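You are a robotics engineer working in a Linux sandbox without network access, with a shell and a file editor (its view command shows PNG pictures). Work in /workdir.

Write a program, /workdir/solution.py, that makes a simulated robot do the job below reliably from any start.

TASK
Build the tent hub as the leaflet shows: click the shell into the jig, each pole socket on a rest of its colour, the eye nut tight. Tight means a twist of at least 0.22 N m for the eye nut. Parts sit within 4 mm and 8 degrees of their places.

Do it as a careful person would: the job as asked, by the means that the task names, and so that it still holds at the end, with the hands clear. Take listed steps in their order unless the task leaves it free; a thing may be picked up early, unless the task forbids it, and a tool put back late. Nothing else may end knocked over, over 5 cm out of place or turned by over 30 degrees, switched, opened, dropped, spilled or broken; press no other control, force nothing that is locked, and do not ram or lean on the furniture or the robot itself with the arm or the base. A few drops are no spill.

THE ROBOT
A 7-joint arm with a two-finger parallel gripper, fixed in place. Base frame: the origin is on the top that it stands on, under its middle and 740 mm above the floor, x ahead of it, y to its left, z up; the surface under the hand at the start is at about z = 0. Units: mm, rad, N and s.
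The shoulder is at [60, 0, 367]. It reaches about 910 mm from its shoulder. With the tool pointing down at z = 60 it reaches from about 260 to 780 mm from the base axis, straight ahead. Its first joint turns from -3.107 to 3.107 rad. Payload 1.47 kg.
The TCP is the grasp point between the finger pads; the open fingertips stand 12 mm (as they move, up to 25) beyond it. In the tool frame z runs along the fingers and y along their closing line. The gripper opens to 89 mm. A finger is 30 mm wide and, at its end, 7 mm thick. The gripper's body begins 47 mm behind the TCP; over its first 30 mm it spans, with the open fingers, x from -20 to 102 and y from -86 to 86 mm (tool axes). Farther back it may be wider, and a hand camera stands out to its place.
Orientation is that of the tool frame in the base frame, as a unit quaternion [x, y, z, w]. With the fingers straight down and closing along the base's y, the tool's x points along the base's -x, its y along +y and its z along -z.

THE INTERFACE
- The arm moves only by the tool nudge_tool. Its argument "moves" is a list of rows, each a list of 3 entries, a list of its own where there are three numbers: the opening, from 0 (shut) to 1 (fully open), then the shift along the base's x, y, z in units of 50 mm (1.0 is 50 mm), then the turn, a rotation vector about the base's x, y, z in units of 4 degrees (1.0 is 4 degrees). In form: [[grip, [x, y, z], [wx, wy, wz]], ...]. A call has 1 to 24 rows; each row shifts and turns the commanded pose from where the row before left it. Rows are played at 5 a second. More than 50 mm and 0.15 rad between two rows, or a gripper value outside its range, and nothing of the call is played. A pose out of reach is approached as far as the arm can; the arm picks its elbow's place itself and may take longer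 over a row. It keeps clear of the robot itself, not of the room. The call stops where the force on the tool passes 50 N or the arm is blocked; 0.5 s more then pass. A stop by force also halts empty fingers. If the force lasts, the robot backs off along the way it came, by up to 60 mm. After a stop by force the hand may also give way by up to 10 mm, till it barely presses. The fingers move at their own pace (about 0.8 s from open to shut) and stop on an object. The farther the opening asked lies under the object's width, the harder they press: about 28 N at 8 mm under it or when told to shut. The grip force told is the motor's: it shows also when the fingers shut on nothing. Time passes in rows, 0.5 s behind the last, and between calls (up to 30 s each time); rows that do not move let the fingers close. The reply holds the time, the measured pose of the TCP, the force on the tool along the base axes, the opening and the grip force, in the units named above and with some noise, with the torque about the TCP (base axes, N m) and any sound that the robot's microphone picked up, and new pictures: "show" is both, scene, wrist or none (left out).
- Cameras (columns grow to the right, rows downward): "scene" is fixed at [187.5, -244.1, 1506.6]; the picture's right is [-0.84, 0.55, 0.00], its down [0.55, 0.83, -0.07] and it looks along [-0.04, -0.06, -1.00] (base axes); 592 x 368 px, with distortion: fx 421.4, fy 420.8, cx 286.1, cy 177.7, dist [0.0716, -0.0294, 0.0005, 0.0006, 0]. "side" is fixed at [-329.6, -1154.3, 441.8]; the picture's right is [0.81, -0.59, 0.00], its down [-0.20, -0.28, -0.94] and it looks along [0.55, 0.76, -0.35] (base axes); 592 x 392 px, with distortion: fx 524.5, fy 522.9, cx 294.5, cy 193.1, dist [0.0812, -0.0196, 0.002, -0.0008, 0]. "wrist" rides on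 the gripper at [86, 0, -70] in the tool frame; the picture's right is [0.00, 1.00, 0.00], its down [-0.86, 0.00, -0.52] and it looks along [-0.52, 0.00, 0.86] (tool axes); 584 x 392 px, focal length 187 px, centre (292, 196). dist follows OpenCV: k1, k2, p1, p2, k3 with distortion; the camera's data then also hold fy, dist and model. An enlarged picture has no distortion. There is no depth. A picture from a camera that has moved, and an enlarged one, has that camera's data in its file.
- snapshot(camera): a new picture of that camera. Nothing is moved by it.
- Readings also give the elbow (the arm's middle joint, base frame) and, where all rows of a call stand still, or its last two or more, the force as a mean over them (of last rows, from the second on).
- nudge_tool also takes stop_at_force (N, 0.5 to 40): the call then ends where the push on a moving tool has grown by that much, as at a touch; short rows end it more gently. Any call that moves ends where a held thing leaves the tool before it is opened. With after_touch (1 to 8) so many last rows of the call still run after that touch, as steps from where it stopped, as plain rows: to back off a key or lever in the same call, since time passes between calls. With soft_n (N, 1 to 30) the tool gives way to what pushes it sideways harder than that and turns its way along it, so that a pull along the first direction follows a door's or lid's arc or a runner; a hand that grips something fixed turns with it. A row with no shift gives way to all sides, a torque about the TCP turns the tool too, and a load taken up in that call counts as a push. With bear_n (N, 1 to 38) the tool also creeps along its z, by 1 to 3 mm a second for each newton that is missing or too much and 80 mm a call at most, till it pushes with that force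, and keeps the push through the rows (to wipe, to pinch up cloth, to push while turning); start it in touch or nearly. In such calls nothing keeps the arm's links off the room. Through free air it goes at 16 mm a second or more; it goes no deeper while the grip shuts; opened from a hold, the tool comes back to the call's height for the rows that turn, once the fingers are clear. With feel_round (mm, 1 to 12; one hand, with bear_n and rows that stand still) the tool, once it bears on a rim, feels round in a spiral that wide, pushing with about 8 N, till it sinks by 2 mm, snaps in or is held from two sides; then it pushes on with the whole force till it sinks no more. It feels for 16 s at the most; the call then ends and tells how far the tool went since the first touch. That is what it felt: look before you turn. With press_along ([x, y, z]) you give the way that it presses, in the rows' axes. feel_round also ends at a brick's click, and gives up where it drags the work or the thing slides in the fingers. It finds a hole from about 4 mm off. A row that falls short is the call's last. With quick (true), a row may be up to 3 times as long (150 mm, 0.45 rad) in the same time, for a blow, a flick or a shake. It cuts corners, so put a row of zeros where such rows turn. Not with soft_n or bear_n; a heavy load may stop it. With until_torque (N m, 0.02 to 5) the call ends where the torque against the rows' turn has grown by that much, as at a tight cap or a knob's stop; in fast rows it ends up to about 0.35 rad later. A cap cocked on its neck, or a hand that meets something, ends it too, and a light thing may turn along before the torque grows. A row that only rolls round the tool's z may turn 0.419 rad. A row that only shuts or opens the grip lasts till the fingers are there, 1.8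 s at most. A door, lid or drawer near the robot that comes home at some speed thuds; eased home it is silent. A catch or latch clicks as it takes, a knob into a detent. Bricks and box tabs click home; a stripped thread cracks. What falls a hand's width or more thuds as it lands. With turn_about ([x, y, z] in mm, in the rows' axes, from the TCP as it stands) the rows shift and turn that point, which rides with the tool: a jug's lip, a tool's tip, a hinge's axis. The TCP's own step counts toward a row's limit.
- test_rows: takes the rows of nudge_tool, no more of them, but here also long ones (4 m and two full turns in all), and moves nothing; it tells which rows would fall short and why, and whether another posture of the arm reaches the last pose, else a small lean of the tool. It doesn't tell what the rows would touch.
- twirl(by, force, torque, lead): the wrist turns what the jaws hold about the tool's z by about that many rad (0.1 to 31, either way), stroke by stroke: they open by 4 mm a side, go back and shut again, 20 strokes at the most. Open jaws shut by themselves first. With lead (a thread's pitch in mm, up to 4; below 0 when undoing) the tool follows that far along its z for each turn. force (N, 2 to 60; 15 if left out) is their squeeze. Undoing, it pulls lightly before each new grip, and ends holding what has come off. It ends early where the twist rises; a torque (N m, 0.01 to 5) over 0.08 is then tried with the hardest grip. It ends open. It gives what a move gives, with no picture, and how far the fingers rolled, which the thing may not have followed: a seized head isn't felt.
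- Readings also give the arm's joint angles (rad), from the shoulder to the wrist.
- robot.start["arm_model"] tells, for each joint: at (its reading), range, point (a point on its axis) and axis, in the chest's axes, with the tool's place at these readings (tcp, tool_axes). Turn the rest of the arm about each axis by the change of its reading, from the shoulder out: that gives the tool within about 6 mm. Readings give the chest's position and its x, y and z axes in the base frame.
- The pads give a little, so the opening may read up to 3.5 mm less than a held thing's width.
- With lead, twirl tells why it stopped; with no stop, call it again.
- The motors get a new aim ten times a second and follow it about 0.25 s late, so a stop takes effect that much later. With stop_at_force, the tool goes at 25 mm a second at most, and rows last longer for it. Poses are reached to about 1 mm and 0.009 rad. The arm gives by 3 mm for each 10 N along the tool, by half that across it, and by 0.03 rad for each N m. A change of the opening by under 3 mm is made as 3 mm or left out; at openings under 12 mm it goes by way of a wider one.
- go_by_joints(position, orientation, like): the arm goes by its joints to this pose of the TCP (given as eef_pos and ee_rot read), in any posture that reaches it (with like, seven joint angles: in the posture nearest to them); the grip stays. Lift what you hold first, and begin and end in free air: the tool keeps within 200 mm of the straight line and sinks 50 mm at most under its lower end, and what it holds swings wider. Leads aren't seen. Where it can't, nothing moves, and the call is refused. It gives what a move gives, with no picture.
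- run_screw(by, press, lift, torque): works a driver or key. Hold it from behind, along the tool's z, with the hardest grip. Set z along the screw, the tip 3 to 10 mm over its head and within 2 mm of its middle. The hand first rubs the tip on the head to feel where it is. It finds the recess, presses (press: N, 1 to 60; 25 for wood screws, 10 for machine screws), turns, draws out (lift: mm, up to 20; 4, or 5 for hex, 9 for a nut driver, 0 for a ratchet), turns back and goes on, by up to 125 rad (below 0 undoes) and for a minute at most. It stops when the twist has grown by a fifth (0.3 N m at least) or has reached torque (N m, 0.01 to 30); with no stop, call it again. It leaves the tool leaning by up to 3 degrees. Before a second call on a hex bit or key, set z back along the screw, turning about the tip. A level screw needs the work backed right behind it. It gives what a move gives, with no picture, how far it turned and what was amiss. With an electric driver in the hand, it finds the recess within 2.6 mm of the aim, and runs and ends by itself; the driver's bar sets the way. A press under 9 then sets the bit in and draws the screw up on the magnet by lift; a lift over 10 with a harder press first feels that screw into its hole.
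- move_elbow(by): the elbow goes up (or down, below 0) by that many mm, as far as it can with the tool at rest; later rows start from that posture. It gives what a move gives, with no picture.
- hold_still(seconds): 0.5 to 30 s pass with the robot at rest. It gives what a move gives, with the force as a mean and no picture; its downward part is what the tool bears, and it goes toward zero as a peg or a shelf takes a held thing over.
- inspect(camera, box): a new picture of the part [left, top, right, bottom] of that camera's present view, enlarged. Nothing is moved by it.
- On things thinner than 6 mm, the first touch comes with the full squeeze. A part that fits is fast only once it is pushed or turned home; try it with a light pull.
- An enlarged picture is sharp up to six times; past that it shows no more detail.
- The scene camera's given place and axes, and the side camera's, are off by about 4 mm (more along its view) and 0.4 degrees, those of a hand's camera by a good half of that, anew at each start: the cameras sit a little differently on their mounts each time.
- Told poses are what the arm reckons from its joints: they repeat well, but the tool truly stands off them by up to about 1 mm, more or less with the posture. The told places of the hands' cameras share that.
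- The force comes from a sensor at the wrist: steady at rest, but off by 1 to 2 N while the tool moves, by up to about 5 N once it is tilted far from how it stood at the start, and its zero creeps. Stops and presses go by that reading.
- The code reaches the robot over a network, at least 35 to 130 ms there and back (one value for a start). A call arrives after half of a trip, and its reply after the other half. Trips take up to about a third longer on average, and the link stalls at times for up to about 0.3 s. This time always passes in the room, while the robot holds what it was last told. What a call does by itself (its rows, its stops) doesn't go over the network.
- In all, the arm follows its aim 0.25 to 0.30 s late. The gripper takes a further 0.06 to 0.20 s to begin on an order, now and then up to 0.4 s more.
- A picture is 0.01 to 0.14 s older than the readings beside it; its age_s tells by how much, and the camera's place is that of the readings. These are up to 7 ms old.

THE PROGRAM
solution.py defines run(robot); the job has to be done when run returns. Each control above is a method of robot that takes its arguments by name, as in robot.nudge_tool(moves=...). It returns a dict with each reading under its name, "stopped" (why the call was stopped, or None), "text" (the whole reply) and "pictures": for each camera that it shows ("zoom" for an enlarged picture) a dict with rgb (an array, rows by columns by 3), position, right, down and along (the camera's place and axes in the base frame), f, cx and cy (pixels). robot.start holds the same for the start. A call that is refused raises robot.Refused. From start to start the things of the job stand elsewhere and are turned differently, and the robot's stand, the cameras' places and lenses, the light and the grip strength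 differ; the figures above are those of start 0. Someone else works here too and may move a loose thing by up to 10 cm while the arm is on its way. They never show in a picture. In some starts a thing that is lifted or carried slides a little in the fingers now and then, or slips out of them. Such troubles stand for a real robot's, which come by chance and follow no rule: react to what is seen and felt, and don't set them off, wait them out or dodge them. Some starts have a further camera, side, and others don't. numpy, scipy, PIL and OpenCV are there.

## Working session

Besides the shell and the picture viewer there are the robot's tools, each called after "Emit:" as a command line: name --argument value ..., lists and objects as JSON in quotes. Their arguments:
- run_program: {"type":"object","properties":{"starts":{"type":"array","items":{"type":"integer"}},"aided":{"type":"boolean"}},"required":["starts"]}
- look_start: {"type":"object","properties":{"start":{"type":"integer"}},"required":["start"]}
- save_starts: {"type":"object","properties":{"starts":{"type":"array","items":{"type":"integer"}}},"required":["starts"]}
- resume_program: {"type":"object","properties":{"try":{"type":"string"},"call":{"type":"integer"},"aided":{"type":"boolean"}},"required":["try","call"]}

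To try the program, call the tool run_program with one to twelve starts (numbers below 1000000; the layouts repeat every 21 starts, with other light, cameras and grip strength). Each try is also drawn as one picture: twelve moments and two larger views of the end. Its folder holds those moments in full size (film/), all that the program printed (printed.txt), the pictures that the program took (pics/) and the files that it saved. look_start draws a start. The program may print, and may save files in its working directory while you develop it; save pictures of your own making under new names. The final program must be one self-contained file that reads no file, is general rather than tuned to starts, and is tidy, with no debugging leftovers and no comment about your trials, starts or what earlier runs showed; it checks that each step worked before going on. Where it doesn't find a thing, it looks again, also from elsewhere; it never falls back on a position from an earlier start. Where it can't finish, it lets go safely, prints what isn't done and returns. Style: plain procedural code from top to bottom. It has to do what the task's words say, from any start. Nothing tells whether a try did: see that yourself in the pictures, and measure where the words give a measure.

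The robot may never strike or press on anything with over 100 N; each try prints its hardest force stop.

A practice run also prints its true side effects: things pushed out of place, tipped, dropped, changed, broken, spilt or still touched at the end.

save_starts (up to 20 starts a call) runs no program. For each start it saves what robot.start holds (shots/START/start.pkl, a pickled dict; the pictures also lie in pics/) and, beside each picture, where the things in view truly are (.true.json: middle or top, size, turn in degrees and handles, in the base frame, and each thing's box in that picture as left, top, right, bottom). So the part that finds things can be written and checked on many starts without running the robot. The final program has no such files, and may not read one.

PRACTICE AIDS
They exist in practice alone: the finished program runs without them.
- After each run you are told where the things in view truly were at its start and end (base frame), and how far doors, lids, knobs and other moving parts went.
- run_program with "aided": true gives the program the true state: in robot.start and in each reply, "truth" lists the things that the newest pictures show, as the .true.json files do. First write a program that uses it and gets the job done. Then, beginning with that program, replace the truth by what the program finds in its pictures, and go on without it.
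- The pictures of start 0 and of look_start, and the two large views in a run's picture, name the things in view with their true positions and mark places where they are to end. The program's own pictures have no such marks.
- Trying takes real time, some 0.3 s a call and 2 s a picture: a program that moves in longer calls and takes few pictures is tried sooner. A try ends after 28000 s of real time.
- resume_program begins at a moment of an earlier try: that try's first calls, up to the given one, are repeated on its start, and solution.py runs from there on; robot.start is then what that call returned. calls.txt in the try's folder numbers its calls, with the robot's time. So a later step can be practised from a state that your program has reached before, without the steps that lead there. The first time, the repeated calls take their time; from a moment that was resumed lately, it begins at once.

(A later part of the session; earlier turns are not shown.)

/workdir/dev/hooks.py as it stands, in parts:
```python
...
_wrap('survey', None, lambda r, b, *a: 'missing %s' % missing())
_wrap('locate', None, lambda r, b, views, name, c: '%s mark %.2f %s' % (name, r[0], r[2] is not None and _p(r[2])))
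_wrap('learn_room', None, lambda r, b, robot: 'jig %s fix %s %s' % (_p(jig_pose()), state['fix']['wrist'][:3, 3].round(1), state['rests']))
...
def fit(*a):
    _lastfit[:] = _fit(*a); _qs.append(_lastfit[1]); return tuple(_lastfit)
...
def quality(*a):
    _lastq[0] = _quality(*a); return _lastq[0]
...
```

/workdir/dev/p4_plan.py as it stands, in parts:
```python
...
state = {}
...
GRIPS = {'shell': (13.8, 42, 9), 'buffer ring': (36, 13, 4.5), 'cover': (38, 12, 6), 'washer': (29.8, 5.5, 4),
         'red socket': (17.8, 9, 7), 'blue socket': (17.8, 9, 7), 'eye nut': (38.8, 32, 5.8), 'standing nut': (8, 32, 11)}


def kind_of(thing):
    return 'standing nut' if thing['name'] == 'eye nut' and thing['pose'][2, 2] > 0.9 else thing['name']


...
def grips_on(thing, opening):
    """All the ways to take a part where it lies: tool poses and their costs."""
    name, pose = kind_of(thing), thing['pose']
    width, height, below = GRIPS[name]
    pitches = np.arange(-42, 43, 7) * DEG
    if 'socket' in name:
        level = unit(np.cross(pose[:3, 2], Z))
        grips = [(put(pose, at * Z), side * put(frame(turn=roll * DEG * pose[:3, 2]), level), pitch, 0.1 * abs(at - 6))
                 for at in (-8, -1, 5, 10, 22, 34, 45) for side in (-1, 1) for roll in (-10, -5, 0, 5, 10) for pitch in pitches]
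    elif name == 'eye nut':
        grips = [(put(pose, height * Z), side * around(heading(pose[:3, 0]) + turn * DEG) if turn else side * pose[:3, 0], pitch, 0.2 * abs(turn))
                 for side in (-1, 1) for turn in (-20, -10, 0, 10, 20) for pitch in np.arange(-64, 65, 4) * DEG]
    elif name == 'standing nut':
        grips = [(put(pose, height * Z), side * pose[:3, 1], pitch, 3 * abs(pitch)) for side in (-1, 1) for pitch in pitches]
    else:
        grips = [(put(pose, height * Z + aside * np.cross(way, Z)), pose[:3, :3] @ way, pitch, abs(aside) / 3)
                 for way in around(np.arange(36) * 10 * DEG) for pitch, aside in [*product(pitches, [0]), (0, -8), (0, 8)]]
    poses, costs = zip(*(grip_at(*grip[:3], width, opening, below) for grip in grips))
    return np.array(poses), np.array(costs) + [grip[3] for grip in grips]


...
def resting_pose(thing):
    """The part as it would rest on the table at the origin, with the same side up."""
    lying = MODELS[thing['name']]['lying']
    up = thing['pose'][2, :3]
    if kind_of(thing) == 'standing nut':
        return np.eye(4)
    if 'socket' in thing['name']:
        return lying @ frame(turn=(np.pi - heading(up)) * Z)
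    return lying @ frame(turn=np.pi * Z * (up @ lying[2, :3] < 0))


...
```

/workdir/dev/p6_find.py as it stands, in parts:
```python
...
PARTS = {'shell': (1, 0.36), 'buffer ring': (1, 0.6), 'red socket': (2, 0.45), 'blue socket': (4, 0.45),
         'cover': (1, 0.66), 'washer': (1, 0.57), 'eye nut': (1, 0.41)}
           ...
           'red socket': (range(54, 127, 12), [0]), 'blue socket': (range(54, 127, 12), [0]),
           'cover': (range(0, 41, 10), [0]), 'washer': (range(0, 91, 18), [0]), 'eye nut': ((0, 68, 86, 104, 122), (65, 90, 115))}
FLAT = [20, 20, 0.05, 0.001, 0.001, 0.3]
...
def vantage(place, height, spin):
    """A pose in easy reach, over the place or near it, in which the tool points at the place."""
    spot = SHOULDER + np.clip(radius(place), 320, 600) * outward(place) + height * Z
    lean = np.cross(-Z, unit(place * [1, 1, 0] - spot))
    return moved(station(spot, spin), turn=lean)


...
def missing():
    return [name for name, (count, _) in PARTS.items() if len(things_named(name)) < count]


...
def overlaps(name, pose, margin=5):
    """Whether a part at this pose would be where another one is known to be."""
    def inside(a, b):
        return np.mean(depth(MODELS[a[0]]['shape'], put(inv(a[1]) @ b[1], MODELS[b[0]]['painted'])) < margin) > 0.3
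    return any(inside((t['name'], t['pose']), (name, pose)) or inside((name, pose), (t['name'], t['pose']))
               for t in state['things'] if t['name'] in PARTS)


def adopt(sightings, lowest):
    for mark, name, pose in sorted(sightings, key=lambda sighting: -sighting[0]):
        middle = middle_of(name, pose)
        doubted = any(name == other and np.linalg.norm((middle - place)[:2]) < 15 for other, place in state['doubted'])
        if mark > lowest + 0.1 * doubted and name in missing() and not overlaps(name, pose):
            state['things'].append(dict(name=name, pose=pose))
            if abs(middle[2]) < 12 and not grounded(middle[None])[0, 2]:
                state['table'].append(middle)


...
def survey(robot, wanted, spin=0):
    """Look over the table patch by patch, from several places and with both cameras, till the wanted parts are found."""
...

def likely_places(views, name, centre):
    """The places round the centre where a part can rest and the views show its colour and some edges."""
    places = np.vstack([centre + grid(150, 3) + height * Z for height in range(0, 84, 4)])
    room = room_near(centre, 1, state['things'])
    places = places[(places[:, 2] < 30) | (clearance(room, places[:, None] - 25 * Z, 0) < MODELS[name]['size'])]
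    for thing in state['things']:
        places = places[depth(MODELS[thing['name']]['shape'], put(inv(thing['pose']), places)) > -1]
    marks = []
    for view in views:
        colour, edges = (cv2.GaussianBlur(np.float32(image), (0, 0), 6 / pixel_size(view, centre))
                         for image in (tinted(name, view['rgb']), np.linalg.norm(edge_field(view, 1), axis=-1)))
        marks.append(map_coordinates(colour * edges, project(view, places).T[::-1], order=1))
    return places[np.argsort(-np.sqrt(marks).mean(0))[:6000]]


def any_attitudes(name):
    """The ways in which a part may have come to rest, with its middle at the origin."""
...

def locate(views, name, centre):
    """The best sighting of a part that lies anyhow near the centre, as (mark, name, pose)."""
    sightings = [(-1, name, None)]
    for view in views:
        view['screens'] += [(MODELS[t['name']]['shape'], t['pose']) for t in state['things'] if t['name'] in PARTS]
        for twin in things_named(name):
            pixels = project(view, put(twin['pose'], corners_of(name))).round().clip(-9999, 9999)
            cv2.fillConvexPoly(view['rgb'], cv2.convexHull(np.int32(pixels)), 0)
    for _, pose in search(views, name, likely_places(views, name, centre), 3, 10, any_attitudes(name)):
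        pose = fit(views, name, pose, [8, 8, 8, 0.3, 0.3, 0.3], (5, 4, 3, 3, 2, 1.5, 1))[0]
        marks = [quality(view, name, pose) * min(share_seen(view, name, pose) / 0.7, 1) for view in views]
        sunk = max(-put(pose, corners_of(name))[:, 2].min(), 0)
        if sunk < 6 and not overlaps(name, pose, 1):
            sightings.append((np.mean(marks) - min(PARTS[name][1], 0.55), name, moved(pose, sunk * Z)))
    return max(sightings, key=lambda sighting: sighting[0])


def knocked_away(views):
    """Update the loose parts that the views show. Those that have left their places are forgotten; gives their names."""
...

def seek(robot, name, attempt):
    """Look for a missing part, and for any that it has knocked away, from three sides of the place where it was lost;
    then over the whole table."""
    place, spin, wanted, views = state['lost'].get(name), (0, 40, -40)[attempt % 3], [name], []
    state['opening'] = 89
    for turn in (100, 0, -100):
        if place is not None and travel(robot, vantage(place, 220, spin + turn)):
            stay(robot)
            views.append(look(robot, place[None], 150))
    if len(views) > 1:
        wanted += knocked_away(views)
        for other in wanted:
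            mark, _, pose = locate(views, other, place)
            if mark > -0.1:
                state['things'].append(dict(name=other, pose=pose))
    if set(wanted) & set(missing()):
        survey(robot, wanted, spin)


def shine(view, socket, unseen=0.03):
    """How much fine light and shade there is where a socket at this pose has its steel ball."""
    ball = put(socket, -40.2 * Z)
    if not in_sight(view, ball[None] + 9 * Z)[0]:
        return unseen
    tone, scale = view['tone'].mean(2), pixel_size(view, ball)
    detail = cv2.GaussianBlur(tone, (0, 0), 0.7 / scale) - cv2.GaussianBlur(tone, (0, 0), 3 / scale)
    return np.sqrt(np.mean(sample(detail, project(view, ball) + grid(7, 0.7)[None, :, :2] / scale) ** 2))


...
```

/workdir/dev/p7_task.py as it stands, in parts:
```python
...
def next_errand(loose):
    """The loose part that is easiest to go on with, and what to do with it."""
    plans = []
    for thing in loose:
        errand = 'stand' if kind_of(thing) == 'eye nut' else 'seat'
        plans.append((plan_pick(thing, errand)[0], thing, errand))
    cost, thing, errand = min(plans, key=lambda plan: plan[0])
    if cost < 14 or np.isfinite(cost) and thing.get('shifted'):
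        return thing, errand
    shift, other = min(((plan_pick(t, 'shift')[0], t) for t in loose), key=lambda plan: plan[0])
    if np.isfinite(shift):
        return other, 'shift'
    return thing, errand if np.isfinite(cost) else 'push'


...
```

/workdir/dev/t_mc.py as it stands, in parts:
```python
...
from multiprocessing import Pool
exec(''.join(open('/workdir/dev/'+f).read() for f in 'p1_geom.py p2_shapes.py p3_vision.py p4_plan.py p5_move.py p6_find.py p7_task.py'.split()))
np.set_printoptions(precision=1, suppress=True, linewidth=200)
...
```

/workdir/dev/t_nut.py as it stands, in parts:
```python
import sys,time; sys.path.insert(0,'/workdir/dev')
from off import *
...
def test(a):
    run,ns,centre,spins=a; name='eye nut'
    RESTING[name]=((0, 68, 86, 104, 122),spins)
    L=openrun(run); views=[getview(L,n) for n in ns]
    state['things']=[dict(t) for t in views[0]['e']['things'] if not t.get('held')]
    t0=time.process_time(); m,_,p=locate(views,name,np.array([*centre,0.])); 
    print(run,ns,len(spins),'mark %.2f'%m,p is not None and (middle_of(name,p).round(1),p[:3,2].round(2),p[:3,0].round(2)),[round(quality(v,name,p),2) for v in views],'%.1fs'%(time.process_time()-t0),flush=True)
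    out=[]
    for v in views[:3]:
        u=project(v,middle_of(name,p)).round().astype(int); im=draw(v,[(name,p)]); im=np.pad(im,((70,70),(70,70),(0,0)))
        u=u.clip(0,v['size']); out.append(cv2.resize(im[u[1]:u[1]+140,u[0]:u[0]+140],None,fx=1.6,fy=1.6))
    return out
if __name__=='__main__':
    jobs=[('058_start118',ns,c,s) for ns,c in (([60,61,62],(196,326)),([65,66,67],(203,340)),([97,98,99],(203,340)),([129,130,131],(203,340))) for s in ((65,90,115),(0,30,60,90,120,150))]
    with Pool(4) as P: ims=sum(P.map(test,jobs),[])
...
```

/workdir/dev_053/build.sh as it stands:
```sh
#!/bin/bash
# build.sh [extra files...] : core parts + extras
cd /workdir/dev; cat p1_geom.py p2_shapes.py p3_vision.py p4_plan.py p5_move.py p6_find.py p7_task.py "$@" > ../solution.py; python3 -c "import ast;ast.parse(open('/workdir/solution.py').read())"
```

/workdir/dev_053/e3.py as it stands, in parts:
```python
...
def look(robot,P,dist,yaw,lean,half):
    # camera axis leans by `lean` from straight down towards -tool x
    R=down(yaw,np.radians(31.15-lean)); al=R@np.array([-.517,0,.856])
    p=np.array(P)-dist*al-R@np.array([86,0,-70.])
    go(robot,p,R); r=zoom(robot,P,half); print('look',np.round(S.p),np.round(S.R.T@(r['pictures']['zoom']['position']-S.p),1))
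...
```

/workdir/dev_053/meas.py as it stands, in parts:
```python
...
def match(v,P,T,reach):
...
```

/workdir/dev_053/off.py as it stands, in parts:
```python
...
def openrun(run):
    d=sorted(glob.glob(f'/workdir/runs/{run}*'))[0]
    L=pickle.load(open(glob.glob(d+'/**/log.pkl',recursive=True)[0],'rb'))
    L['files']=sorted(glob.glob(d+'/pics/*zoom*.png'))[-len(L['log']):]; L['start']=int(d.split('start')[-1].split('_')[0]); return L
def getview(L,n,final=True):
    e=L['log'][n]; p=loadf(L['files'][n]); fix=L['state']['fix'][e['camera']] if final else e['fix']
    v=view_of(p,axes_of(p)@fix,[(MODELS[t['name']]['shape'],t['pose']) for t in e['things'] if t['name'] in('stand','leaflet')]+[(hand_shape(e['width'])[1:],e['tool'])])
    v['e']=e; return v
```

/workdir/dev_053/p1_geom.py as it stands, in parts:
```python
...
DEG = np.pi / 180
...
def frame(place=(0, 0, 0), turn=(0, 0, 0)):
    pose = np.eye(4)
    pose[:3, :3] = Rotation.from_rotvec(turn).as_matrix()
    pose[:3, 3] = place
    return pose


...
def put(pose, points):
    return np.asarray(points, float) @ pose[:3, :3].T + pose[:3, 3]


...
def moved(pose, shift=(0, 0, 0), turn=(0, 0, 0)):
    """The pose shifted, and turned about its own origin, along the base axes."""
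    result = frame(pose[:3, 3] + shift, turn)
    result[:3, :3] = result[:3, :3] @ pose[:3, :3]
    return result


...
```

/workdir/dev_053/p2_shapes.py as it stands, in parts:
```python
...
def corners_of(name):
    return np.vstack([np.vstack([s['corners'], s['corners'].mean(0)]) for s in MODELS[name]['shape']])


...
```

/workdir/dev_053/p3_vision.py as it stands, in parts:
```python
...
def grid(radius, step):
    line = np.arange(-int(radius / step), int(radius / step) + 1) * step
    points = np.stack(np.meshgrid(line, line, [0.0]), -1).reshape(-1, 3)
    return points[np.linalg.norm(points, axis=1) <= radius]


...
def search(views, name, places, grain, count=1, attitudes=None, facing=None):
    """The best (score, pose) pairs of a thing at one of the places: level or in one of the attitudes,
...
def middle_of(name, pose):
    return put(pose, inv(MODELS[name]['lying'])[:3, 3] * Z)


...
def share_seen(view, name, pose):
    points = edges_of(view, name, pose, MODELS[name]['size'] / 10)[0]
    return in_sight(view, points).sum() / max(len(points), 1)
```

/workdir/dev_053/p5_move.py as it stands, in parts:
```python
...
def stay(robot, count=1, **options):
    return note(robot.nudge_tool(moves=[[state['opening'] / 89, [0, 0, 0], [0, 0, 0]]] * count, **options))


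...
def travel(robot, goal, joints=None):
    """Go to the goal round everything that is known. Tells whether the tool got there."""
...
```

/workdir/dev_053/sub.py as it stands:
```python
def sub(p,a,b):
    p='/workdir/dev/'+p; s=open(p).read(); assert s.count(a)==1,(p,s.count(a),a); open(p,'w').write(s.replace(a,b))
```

View /workdir/pics/a.png

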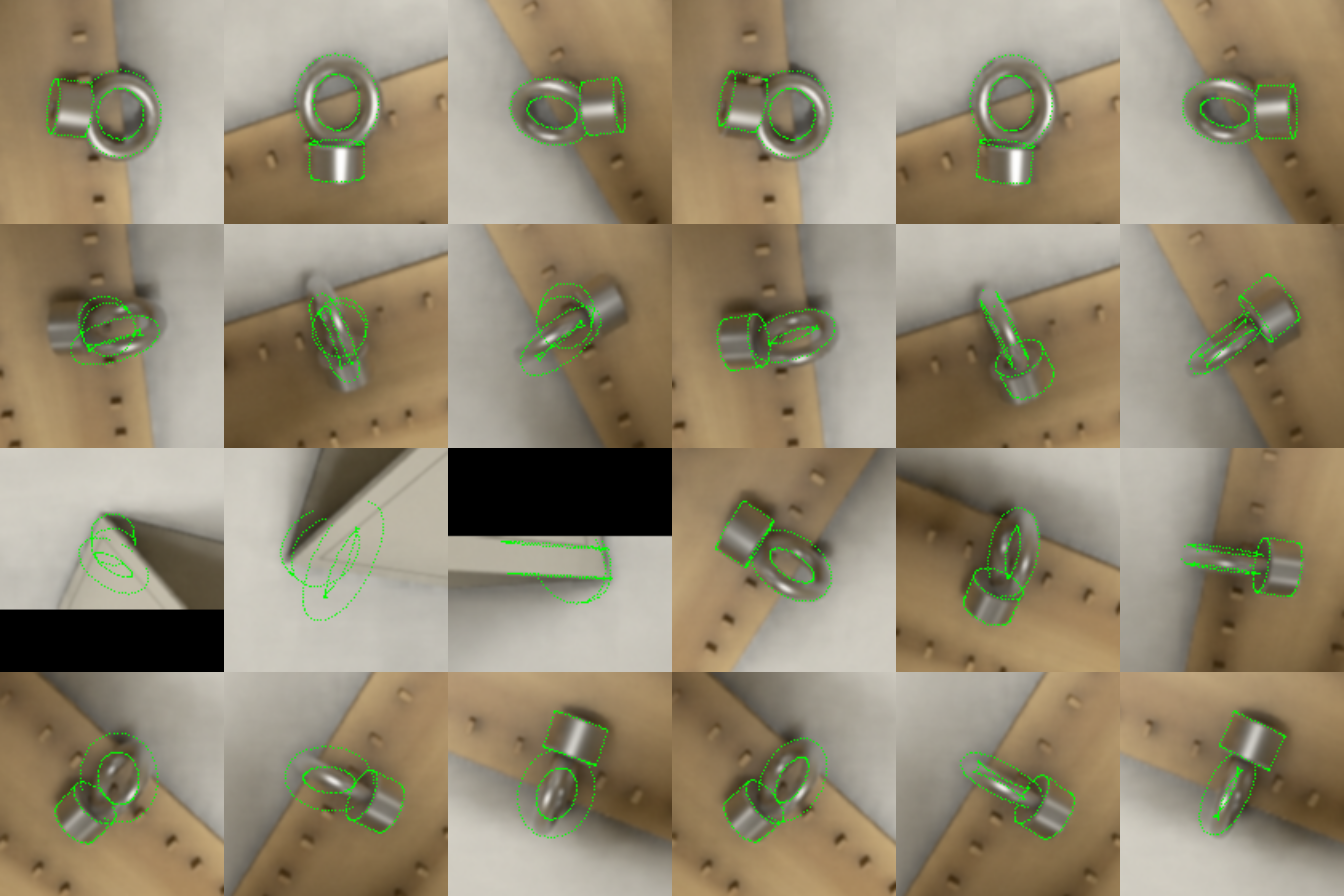

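```bash
cd /workdir/dev; cp -r /workdir/dev /workdir/dev_058; cat > /tmp/ed1.py <<'EOF'
import sys; sys.path.insert(0,'/workdir/dev')
from sub import sub
sub('p6_find.py', """'eye nut': ((0, 68, 86, 104, 122), (65, 90, 115))}""", """'eye nut': ((0, 68, 86, 104, 122), range(0, 180, 30))}""")
sub('p6_find.py', '''def locate(views, name, centre):
    """The best sighting of a part that lies anyhow near the centre, as (mark, name, pose)."""
    sightings = [(-1, name, None)]
''', '''def refined(views, name, pose):
    """The sighting of a part near this pose, as (mark, name, pose)."""
    pose = fit(views, name, pose, [8, 8, 8, 0.3, 0.3, 0.3], (5, 4, 3, 3, 2, 1.5, 1))[0]
    marks = [quality(view, name, pose) * min(share_seen(view, name, pose) / 0.7, 1) for view in views]
    sunk = max(-put(pose, corners_of(name))[:, 2].min(), 0)
    possible = sunk < 6 and not overlaps(name, pose, 1)
    return possible * np.mean(marks) - min(PARTS[name][1], 0.55), name, moved(pose, sunk * Z)


def locate(views, name, centre, reach):
    """The best sighting of a part that lies anyhow within reach of the centre, as (mark, name, pose)."""
''')
sub('p6_find.py', '''    for _, pose in search(views, name, likely_places(views, name, centre), 3, 10, any_attitudes(name)):
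        pose = fit(views, name, pose, [8, 8, 8, 0.3, 0.3, 0.3], (5, 4, 3, 3, 2, 1.5, 1))[0]
        marks = [quality(view, name, pose) * min(share_seen(view, name, pose) / 0.7, 1) for view in views]
        sunk = max(-put(pose, corners_of(name))[:, 2].min(), 0)
        if sunk < 6 and not overlaps(name, pose, 1):
            sightings.append((np.mean(marks) - min(PARTS[name][1], 0.55), name, moved(pose, sunk * Z)))
    return max(sightings, key=lambda sighting: sighting[0])
''', '''    found = search(views, name, likely_places(views, name, centre, reach), 3, 10, any_attitudes(name))
    best = max((refined(views, name, pose) for _, pose in found), key=mark_of, default=(-1, name, frame(centre)))
    middle = middle_of(name, np.eye(4))
    for step in np.vstack([np.eye(6), -np.eye(6)] * 2) * [0.3, 0.3, 0.3, 4, 4, 4]:
        best = max(best, refined(views, name, best[2] @ frame(middle + step[3:], step[:3]) @ frame(-middle)), key=mark_of)
    return best
''')
sub('p6_find.py', '''def likely_places(views, name, centre):''', '''def likely_places(views, name, centre, reach):''')
sub('p6_find.py', '''centre + grid(150, 3) + height''', '''centre + grid(reach, 3) + height''')
sub('p6_find.py', '''def adopt(sightings, lowest):
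    for mark, name, pose in sorted(sightings, key=lambda sighting: -sighting[0]):''', '''def mark_of(sighting):
    return sighting[0]


def adopt(sightings, lowest):
    for mark, name, pose in sorted(sightings, key=mark_of, reverse=True):''')
EOF
python3 /tmp/ed1.py; cat sub.py; sed -i 's/RESTING\[name\]=.*/pass/; s/locate(views,name,np.array(\[\*centre,0.\]))/locate(views,name,np.array([*centre,0.]),150)/; s/for s in ((65,90,115),(0,30,60,90,120,150))/for s in [()]/; s/Pool(4)/Pool(2)/' t_nut.py; OMP_NUM_THREADS=1 python3 t_nut.py; cat p5_move.py
```

```text
def sub(p,a,b):
    p='/workdir/dev/'+p; s=open(p).read(); assert s.count(a)==1,(p,s.count(a),a); open(p,'w').write(s.replace(a,b))
058_start118 [65, 66, 67] 0 mark -0.07 (array([207.5, 336.1,  25.5]), array([0.08, 0.97, 0.21]), array([-0.25,  0.22, -0.94])) [np.float64(0.4), np.float64(0.29), np.float64(0.33)] 25.9s
058_start118 [60, 61, 62] 0 mark -0.03 (array([203.1, 342.5,  17.5]), array([ 0.42,  0.89, -0.18]), array([-0.87,  0.33, -0.37])) [np.float64(0.44), np.float64(0.36), np.float64(0.34)] 28.8s
058_start118 [97, 98, 99] 0 mark -0.06 (array([207.7, 336.5,  25.7]), array([0.08, 0.97, 0.23]), array([-0.23,  0.25, -0.94])) [np.float64(0.38), np.float64(0.33), np.float64(0.34)] 27.0s
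058_start118 [129, 130, 131] 0 mark -0.08 (array([207.6, 336.1,  24.8]), array([0.08, 0.97, 0.22]), array([-0.23,  0.23, -0.94])) [np.float64(0.33), np.float64(0.37), np.float64(0.3)] 29.3s


# ---------------------------------------------------------------- moving and looking

WRIST_CAMERA = (85.7, 0, -69.8)


def note(reply):
    tool = frame(reply['eef_pos'] + state['bias'], Rotation.from_quat(reply['ee_rot']).as_rotvec())
    heard = reply['text'].partition('heard:')[2]
    state.update(reply=reply, tool=tool, joints=np.array(reply['joint angles']), width=reply['gripper_width'],
                 force=np.array(reply['contact_force']), clicked='snap' in heard or state['clicked'] and 'pop' not in heard)
    if reply['stopped']:
        state['aim'] = tool
    return reply


def move(robot, poses, step=30, swing=0.12, **options):
    """Go through the poses in straight rows. Tells whether the arm got through unstopped."""
    rows = []
    for pose in poses:
        shift, turn = gap(state['aim'], pose)
        count = int(np.ceil(max(np.linalg.norm(shift) / step, np.linalg.norm(turn) / swing) - 1e-3))
        places = np.linspace(state['aim'][:3, 3], pose[:3, 3], count + 1).round(1)  # the arm takes steps of 0.1 mm
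        rows += [[state['opening'] / 89, (way / 50).tolist(), (turn / count / 4 / DEG).tolist()] for way in np.diff(places, axis=0)]
        state['aim'] = pose
    return not any(note(robot.nudge_tool(moves=rows[i:i + 24], **options))['stopped'] for i in range(0, len(rows), 24))


def stay(robot, count=1, **options):
    return note(robot.nudge_tool(moves=[[state['opening'] / 89, [0, 0, 0], [0, 0, 0]]] * count, **options))


def set_opening(robot, opening):
    state['opening'] = float(np.clip(opening, 0, 89))
    stay(robot)


def lift(robot, height, **options):
    return move(robot, [moved(state['aim'], height * Z)], **options)


def settle(robot, pose, point):
    """Correct small lags of the joints, so that the point, which rides with the tool, is over its place."""
    local = put(inv(pose), point)
    for _ in range(3):
        miss = point - put(state['tool'], local)
        if np.hypot(*miss[:2]) < 0.5 or not move(robot, [moved(state['aim'], 0.6 * miss * [1, 1, 0])]):
            return


def travel(robot, goal, joints=None):
    """Go to the goal round everything that is known. Tells whether the tool got there."""
    held = state['held']
    load = put(inv(state['grip']), corners_of(held['name'])) if held else np.zeros((1, 3))
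    way = route(goal, postures(goal[None])[0][0] if joints is None else joints, load)
    if way is None:
        state['refused'].append(goal)
        return False
    up, legs, down = way
    if np.abs(up[-1] - state['tool']).max() > 2 and not move(robot, up):
        return False
    for pose, angles in legs:
        try:
            note(robot.go_by_joints(position=(pose[:3, 3] - state['bias']).tolist(), like=angles.tolist(),
                                    orientation=Rotation.from_matrix(pose[:3, :3]).as_quat().tolist()))
        except robot.Refused:
            state['refused'].append(goal)
            return False
        if state['reply']['stopped']:
            return False
        state['aim'] = pose
    return move(robot, down)


def camera_view(camera):
    """Where a camera is now, as a view without a picture."""
    picture = state['cameras'][camera]
    pose = state['tool'] @ state['mount'] if camera == 'wrist' else axes_of(picture)
    return dict(pose=pose @ state['fix'][camera], f=picture['f'], centre=np.array([picture['cx'], picture['cy']]),
                size=np.array(picture['rgb'].shape[1::-1]), screens=[])


def take(robot, camera, centre, zoom):
    """An enlarged view round a pixel of the camera."""
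    size = camera_view(camera)['size']
    half = size / 2 / np.clip(zoom, 1, 6)
    centre = np.clip(centre, half, size - half)
    picture = robot.inspect(camera=camera, box=np.round([*(centre - half), *(centre + half)]).tolist())['pictures']['zoom']
    screens = [(MODELS[t['name']]['shape'], t['pose']) for t in things_named('leaflet') + things_named('stand')]
    return view_of(picture, axes_of(picture) @ state['fix'][camera], screens + [(hand_shape(state['width'])[1:], state['tool'])])


def look(robot, points, margin, camera='wrist'):
    """A view that holds the points and a margin round them."""
    whole = camera_view(camera)
    pixels = project(whole, points)
    span = np.ptp(pixels, axis=0) + 2 * margin / pixel_size(whole, points.mean(0))
    return take(robot, camera, (pixels.min(0) + pixels.max(0)) / 2, (whole['size'] / span).min())
```

View /workdir/pics/a.png

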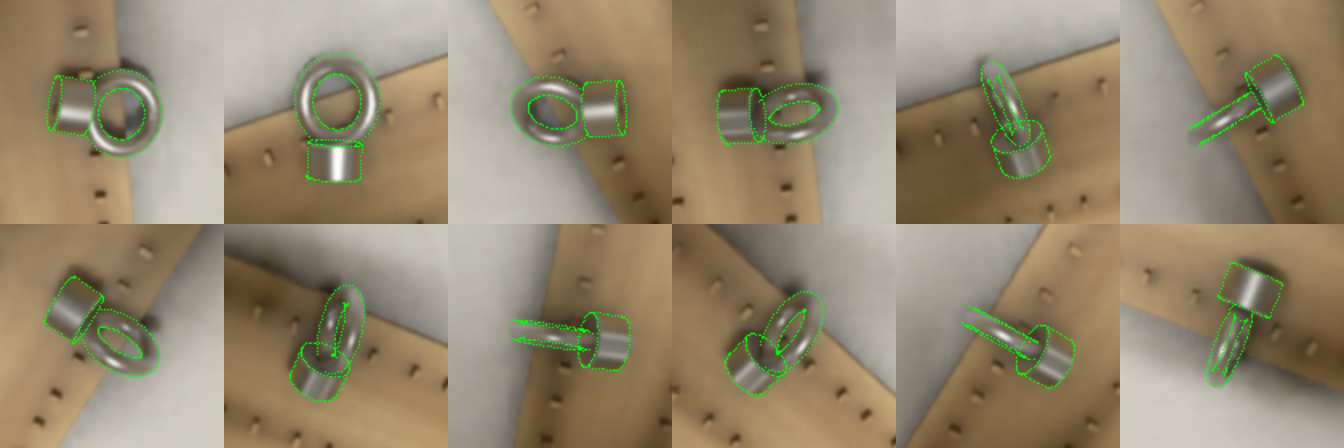

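```bash
cd /workdir/dev; cat > /tmp/ed2.py <<'EOF'
import sys; sys.path.insert(0,'/workdir/dev')
from sub import sub
s=open('/workdir/dev/p6_find.py').read()
a=s.index('def seek(robot'); b=s.index('def shine(')
s=s[:a]+'''def views_round(robot, place, height, spin, reach):
    """Views of a place from three sides."""
    views, state['opening'] = [], 89
    for turn in (100, 0, -100):
        if travel(robot, vantage(place, height, spin + turn)):
            stay(robot)
            views.append(look(robot, place[None], reach))
    return views


def seek(robot, name, attempt):
    """Look for a missing part, and for any that it has knocked away: round the place where it was lost,
    in doubt once more from nearer, and then over the whole table."""
    place, spin, wanted = state['lost'].get(name), (0, 40, -40)[attempt % 3], [name]
    views = [] if place is None else views_round(robot, place, 220, spin, 150)
    if len(views) > 1:
        wanted += knocked_away(views)
        for other in wanted:
            mark, _, pose = locate(views, other, place, 150)
            middle = middle_of(other, pose)
            near = views_round(robot, middle, 150, spin + 50, 70) if -0.2 < mark < -0.04 else []
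            if len(near) > 1:
                mark, _, pose = locate(near, other, middle * [1, 1, 0], 40)
            if mark > -0.1:
                state['things'].append(dict(name=other, pose=pose))
    if set(wanted) & set(missing()):
        survey(robot, wanted, spin)


'''+s[b:]
open('/workdir/dev/p6_find.py','w').write(s)
sub('p4_plan.py', """'eye nut': (38.8, 32, 5.8), 'standing nut': (8, 32, 11)}""", """'eye nut': (38.8, 32, 5.8),
         'edgewise nut': (8, 32, 14), 'standing nut': (8, 32, 11)}""")
sub('p4_plan.py', """    return 'standing nut' if thing['name'] == 'eye nut' and thing['pose'][2, 2] > 0.9 else thing['name']
""", """    \"\"\"The part's name, but another for the eye nut where its eye does not lie flat.\"\"\"
    across, _, along = thing['pose'][2, :3] * (thing['name'] == 'eye nut')
    return 'standing nut' if along > 0.9 else 'edgewise nut' if abs(across) > 0.7 else thing['name']
""")
sub('p4_plan.py', """    elif name == 'standing nut':
        grips =""", """    elif name == 'edgewise nut':
        grips = [(put(pose, height * Z), side * pose[:3, 1], pitch, 0) for side in (-1, 1) for pitch in np.arange(-64, 65, 4) * DEG]
    elif name == 'standing nut':
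        grips =""")
sub('p4_plan.py', """        return np.eye(4)
    if 'socket' in thing['name']:""", """        return np.eye(4)
    if kind_of(thing) == 'edgewise nut':
        return frame([0, 25, 12], 77 * DEG * X) @ frame(turn=np.sign(up[0]) * np.pi / 2 * Z)
    if 'socket' in thing['name']:""")
sub('p7_task.py', """errand = 'stand' if kind_of(thing) == 'eye nut' else 'seat'""", """errand = 'stand' if kind_of(thing) in ('eye nut', 'edgewise nut') else 'seat'""")
EOF
python3 /tmp/ed2.py; sed -i "s/lambda r, b, views, name, c: '%s mark/lambda r, b, views, name, c, reach: '%s mark/" hooks.py
cat > t_false.py <<'EOF'
import sys,time,re; sys.path.insert(0,'/workdir/dev')
from off import *
from multiprocessing import Pool
cv2.setNumThreads(1)
def cases(pat):
    out=[]
    for f in sorted(glob.glob('/workdir/runs/%s*/trace.txt'%pat)):
        pics=[]; last=None
        for l in open(f):
            m=re.match(r'\d+ picture (\d+) wrist',l)
            if m: pics.append(int(m[1]))
            m=re.match(r'  > locate (.*) mark (\S+) \[(.*?)\]',l)
            if m and pics[-1]!=last: last=pics[-1]; out.append((f.split('/')[3],pics[-3:],m[1],float(m[2]),np.array(m[3].split(),float)))
    return out
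def test(a):
    run,ns,name,old,at,false=a
    L=openrun(run); state.update(L['state']); views=[getview(L,n) for n in ns]
    state['things']=[dict(t) for t in views[0]['e']['things'] if not t.get('held')]
    tool=views[1]['e']['tool']; centre=(tool[:3,3]-tool[:3,2]*tool[2,3]/tool[2,2])
    if false: name=false
    t0=time.process_time(); m,_,p=locate(views,name,centre,150)
    print(run,ns,name,'FALSE' if false else 'old %.2f'%old,'mark %.2f'%m,p[:3,3].round(),'' if false else 'moved %.1f'%np.linalg.norm(p[:3,3]-at),'%.0fs'%(time.process_time()-t0),flush=True)
if __name__=='__main__':
    C=cases('05[038]')
    C=[c for c in C if c[3]>-0.1]
    print(len(C))
    jobs=[(*c,None) for c in C]+[(*c,'eye nut' if c[2]!='eye nut' else 'washer') for c in C[::2]]
    with Pool(2) as P: P.map(test,jobs,1)
EOF
OMP_NUM_THREADS=1 timeout 570 python3 t_false.py
```

```text
38
050_start87 [43, 44, 45] red socket old 0.14 mark 0.14 [ 311. -132.    9.] moved 0.1 6s
050_start90 [50, 51, 52] cover old 0.10 mark 0.11 [ 698. -514.    1.] moved 0.1 7s
050_start91 [52, 53, 54] blue socket old 0.13 mark 0.13 [  39. -340.    9.] moved 0.0 5s
050_start89 [64, 65, 66] eye nut old -0.02 mark 0.02 [ -74. -485.   15.] moved 4.6 20s
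050_start93 [59, 60, 61] washer old -0.00 mark 0.00 [ 422. -357.    0.] moved 0.3 5s
050_start94 [18, 19, 20] shell old 0.13 mark 0.13 [ 707. -217.    0.] moved 0.0 36s
050_start94 [22, 23, 24] shell old 0.12 mark 0.12 [ 671. -133.    2.] moved 0.0 36s
053_start100 [40, 41, 42] blue socket old 0.04 mark 0.04 [431. -79.  21.] moved 0.1 7s
053_start101 [60, 61, 62] eye nut old 0.00 mark 0.00 [ 478. -291.   15.] moved 0.1 25s
050_start95 [18, 19, 20] shell old 0.13 mark 0.13 [ 614. -303.    0.] moved 0.0 46s
053_start102 [35, 36, 37] blue socket old 0.05 mark 0.05 [100. 408.   9.] moved 0.3 7s
053_start101 [67, 68, 69] eye nut old 0.03 mark 0.04 [ 372. -316.   15.] moved 0.0 21s
053_start102 [50, 51, 52] blue socket old 0.10 mark 0.10 [ 64. 404.   9.] moved 0.0 6s
053_start105 [32, 33, 34] blue socket old 0.15 mark 0.15 [462.  99.   9.] moved 0.3 5s
053_start107 [29, 30, 31] red socket old 0.15 mark 0.16 [ 67. 326.   9.] moved 0.2 5s
053_start97 [35, 36, 37] blue socket old 0.08 mark 0.08 [313. 428.   9.] moved 0.3 7s
053_start97 [42, 43, 44] blue socket old 0.03 mark 0.04 [313. 427.   9.] moved 1.0 6s
053_start97 [46, 47, 48] blue socket old 0.04 mark 0.04 [313. 427.  10.] moved 0.2 6s
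053_start97 [50, 51, 52] blue socket old 0.05 mark 0.05 [313. 427.  10.] moved 0.1 6s
053_start97 [54, 55, 56] blue socket old 0.07 mark 0.07 [313. 427.   9.] moved 0.5 6s
053_start97 [58, 59, 60] blue socket old 0.05 mark 0.05 [314. 427.  10.] moved 0.1 6s
053_start97 [62, 63, 64] blue socket old 0.06 mark 0.06 [313. 427.   9.] moved 0.1 6s
053_start97 [66, 67, 68] blue socket old 0.05 mark 0.06 [313. 427.  10.] moved 0.2 6s
053_start97 [70, 71, 72] blue socket old 0.07 mark 0.08 [313. 427.   9.] moved 0.1 6s
053_start97 [74, 75, 76] blue socket old 0.06 mark 0.06 [313. 427.   9.] moved 0.7 6s
053_start97 [78, 79, 80] blue socket old 0.07 mark 0.08 [313. 427.   9.] moved 0.5 6s
053_start97 [82, 83, 84] blue socket old 0.05 mark 0.06 [313. 427.  10.] moved 0.0 6s
053_start98 [81, 82, 83] eye nut old 0.03 mark 0.04 [ 589. -290.   16.] moved 0.1 21s
058_start108 [36, 37, 38] blue socket old 0.13 mark 0.13 [436. 198.   9.] moved 0.1 6s
058_start110 [57, 58, 59] cover old 0.03 mark 0.03 [-184. -508.    1.] moved 0.1 7s
053_start98 [33, 34, 35] shell old 0.09 mark 0.09 [ 276. -288.    0.] moved 0.1 36s
058_start112 [28, 29, 30] red socket old 0.09 mark 0.10 [262.  13.  17.] moved 0.1 6s
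058_start116 [18, 19, 20] shell old 0.17 mark 0.17 [ 662. -216.    0.] moved 0.1 37s
058_start116 [22, 23, 24] shell old 0.17 mark 0.17 [ 660. -214.    0.] moved 0.1 36s
058_start116 [66, 67, 68] eye nut old -0.04 mark -0.04 [ 451. -334.   16.] moved 0.1 20s
058_start119 [45, 46, 47] red socket old 0.03 mark 0.03 [211.  72.  16.] moved 0.1 6s
058_start118 [56, 57, 58] eye nut old -0.01 mark -0.01 [590. 332.  15.] moved 0.1 26s
058_start119 [52, 53, 54] red socket old 0.13 mark 0.14 [ 720. -280.    9.] moved 0.0 5s
050_start87 [43, 44, 45] eye nut FALSE mark -0.13 [ 352. -194.   54.]  22s
050_start90 [50, 51, 52] eye nut FALSE mark -0.19 [ 706. -513.   17.]  22s
050_start93 [59, 60, 61] eye nut FALSE mark -0.22 [ 611. -210.   17.]  24s
050_start94 [22, 23, 24] eye nut FALSE mark -0.20 [ 692. -100.   30.]  22s
053_start101 [67, 68, 69] washer FALSE mark -0.33 [ 486. -222.   50.]  4s
053_start100 [40, 41, 42] eye nut FALSE mark -0.14 [ 450. -132.   25.]  21s
053_start102 [50, 51, 52] eye nut FALSE mark -0.06 [212. 494.  21.]  25s
053_start107 [29, 30, 31] eye nut FALSE mark -0.18 [153. 255.  24.]  23s
053_start97 [42, 43, 44] eye nut FALSE mark -0.19 [299. 348.  20.]  27s
053_start97 [50, 51, 52] eye nut FALSE mark -0.15 [411. 484.  68.]  27s
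053_start97 [58, 59, 60] eye nut FALSE mark -0.21 [353. 438.  43.]  27s
053_start97 [66, 67, 68] eye nut FALSE mark -0.17 [304. 345.  17.]  27s
053_start97 [74, 75, 76] eye nut FALSE mark -0.17 [157. 355.  12.]  27s
053_start98 [81, 82, 83] washer FALSE mark -0.14 [ 489. -169.   12.]  3s
053_start97 [82, 83, 84] eye nut FALSE mark -0.16 [157. 354.  11.]  27s
058_start110 [57, 58, 59] eye nut FALSE mark -0.23 [-193. -496.   41.]  22s
058_start116 [66, 67, 68] washer FALSE mark -0.26 [ 479. -176.   18.]  3s
058_start116 [18, 19, 20] eye nut FALSE mark -0.19 [ 694. -192.   32.]  22s
058_start119 [45, 46, 47] eye nut FALSE mark -0.22 [311.  63.  27.]  29s
```

```bash
cd /workdir/dev; cat > /tmp/ed3.py <<'EOF'
import sys; sys.path.insert(0,'/workdir/dev')
from sub import sub
sub('p6_find.py', '''def adopt(sightings, lowest):
    for mark, name, pose in sorted(sightings, key=mark_of, reverse=True):
        middle = middle_of(name, pose)
        doubted = any(name == other and np.linalg.norm((middle - place)[:2]) < 15 for other, place in state['doubted'])
        if mark > lowest + 0.1 * doubted and name in missing() and not overlaps(name, pose):''', '''def doubts(name, middle):
    """How often the part has been looked for at this place in vain."""
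    return sum(name == other and np.linalg.norm((middle - place)[:2]) < 15 for other, place in state['doubted'])


def adopt(sightings, lowest):
    for mark, name, pose in sorted(sightings, key=mark_of, reverse=True):
        middle = middle_of(name, pose)
        if mark > lowest + 0.1 * min(doubts(name, middle), 1) and name in missing() and not overlaps(name, pose):''')
sub('p6_find.py', '''            if mark > -0.1:
                state''', '''            if mark > -0.1 + 0.025 * doubts(other, middle):
                state''')
EOF
python3 /tmp/ed3.py; cat x12.py; cat resume.txt; sed -n '300,322p' ../runs/058_start118/calls.txt | cut -c1-120
```

```text
def run(robot):
    import glob, os
    r = robot.hold_still(seconds=0.5)
    wanted = [l.split() for l in open('/workdir/dev/resume.txt') if l.strip()]
    def off(w):
        s = _pickle.load(open('/workdir/runs/%s/cp%s.pkl' % tuple(w[:2]), 'rb'))
        return np.abs(s['joints'] - r['joint angles']).max()
    w = min(wanted, key=off); print('resume', w, off(w))
    RESUME(robot, '/workdir/runs/%s/cp%s.pkl' % tuple(w[:2]), int(w[2]))
    assert off(w) < 0.06
    steps = list(STEPS)
    if len(w) > 3: steps = steps[:int(w[3])]
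    while all(sum(bool(t.get('seated')) for t in things_named(n)) == PARTS[n][0] for n in steps[0]): steps.pop(0)
    for step in steps:
        do_step(robot, step)
    CHECKPOINT(robot, 'done')
    print('done')
053_start100 243 243 washer ((68,30),(72,148),(80,205),(66,270))
300 517.6 s inspect
301 520.6 s go_by_joints
302 521.4 s nudge_tool
303 521.5 s inspect
304 524.5 s go_by_joints
305 525.4 s nudge_tool
306 525.4 s inspect
307 545.6 s go_by_joints
308 547.0 s nudge_tool
309 547.0 s inspect
310 549.9 s nudge_tool
311 552.0 s nudge_tool
312 554.9 s nudge_tool
313 555.7 s nudge_tool
314 557.3 s nudge_tool
315 559.6 s nudge_tool
316 560.7 s nudge_tool
317 564.4 s nudge_tool
318 568.7 s go_by_joints
319 569.7 s nudge_tool
320 570.5 s nudge_tool
321 570.6 s inspect
322 572.5 s nudge_tool
```

```bash
cd /workdir/dev; echo "058_start118 316 316" > resume.txt; ./build.sh x12.py hooks.py
```

```text
(no output)
```

Emit:
resume_program --try "058_start118" --call 316

```text
start 118: the program ran to its end; ended at 1142 s after 253 calls; force stops 0; side effects: none; picture: runs/059_start118/film.png
truly, at the start (base frame, mm): buffer ring middle [780.0, 203.0, 9.0], turned 167.0 degrees; blue pole socket middle [-21.0, 344.0, 9.0], turned 34.0 degrees; blue pole socket middle [108.0, 421.0, 9.0], turned -10.0 degrees; blue pole socket middle [403.0, 92.0, 9.0], turned 139.0 degrees; blue pole socket middle [220.0, 250.0, 17.0], turned -174.0 degrees; red pole socket middle [258.0, 305.0, 17.0], turned 7.0 degrees; red pole socket middle [429.0, 127.0, 9.0], turned -3.0 degrees; hub cover middle [741.0, 311.0, 9.0], turned -46.0 degrees; thick washer middle [603.0, 395.0, 4.0], turned 39.0 degrees; hub shell middle [662.0, 148.0, 33.0], turned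 60.0 degrees; eye nut middle [578.0, 375.0, 10.0], turned -149.0 degrees; socket rest middle [172.0, 294.0, 9.0], turned -4.0 degrees; leaflet middle [487.0, 567.0, 133.0], turned 10.0 degrees
truly, at the end (base frame, mm): buffer ring middle [450.0, 290.0, 26.0], turned -166.0 degrees; blue pole socket middle [519.0, 290.0, 26.0], turned 0.0 degrees; blue pole socket middle [415.0, 350.0, 26.0], turned 120.0 degrees; blue pole socket middle [380.0, 289.0, 26.0], turned 180.0 degrees; blue pole socket middle [485.0, 350.0, 26.0], turned 60.0 degrees; red pole socket middle [415.0, 230.0, 26.0], turned -120.0 degrees; red pole socket middle [485.0, 230.0, 26.0], turned -60.0 degrees; hub cover middle [451.0, 290.0, 45.0], turned -32.0 degrees; thick washer middle [450.0, 289.0, 58.0], turned 39.0 degrees; hub shell middle [450.0, 290.0, 38.0], turned 60.0 degrees; eye nut middle [450.0, 290.0, 88.0], turned 165.0 degrees; leaflet middle [487.0, 567.0, 133.0], turned 10.0 degrees; socket rest middle [173.0, 275.0, 9.0], turned -4.0 degrees
resume ['058_start118', '316', '316'] 0.0020000000000000018
done
```

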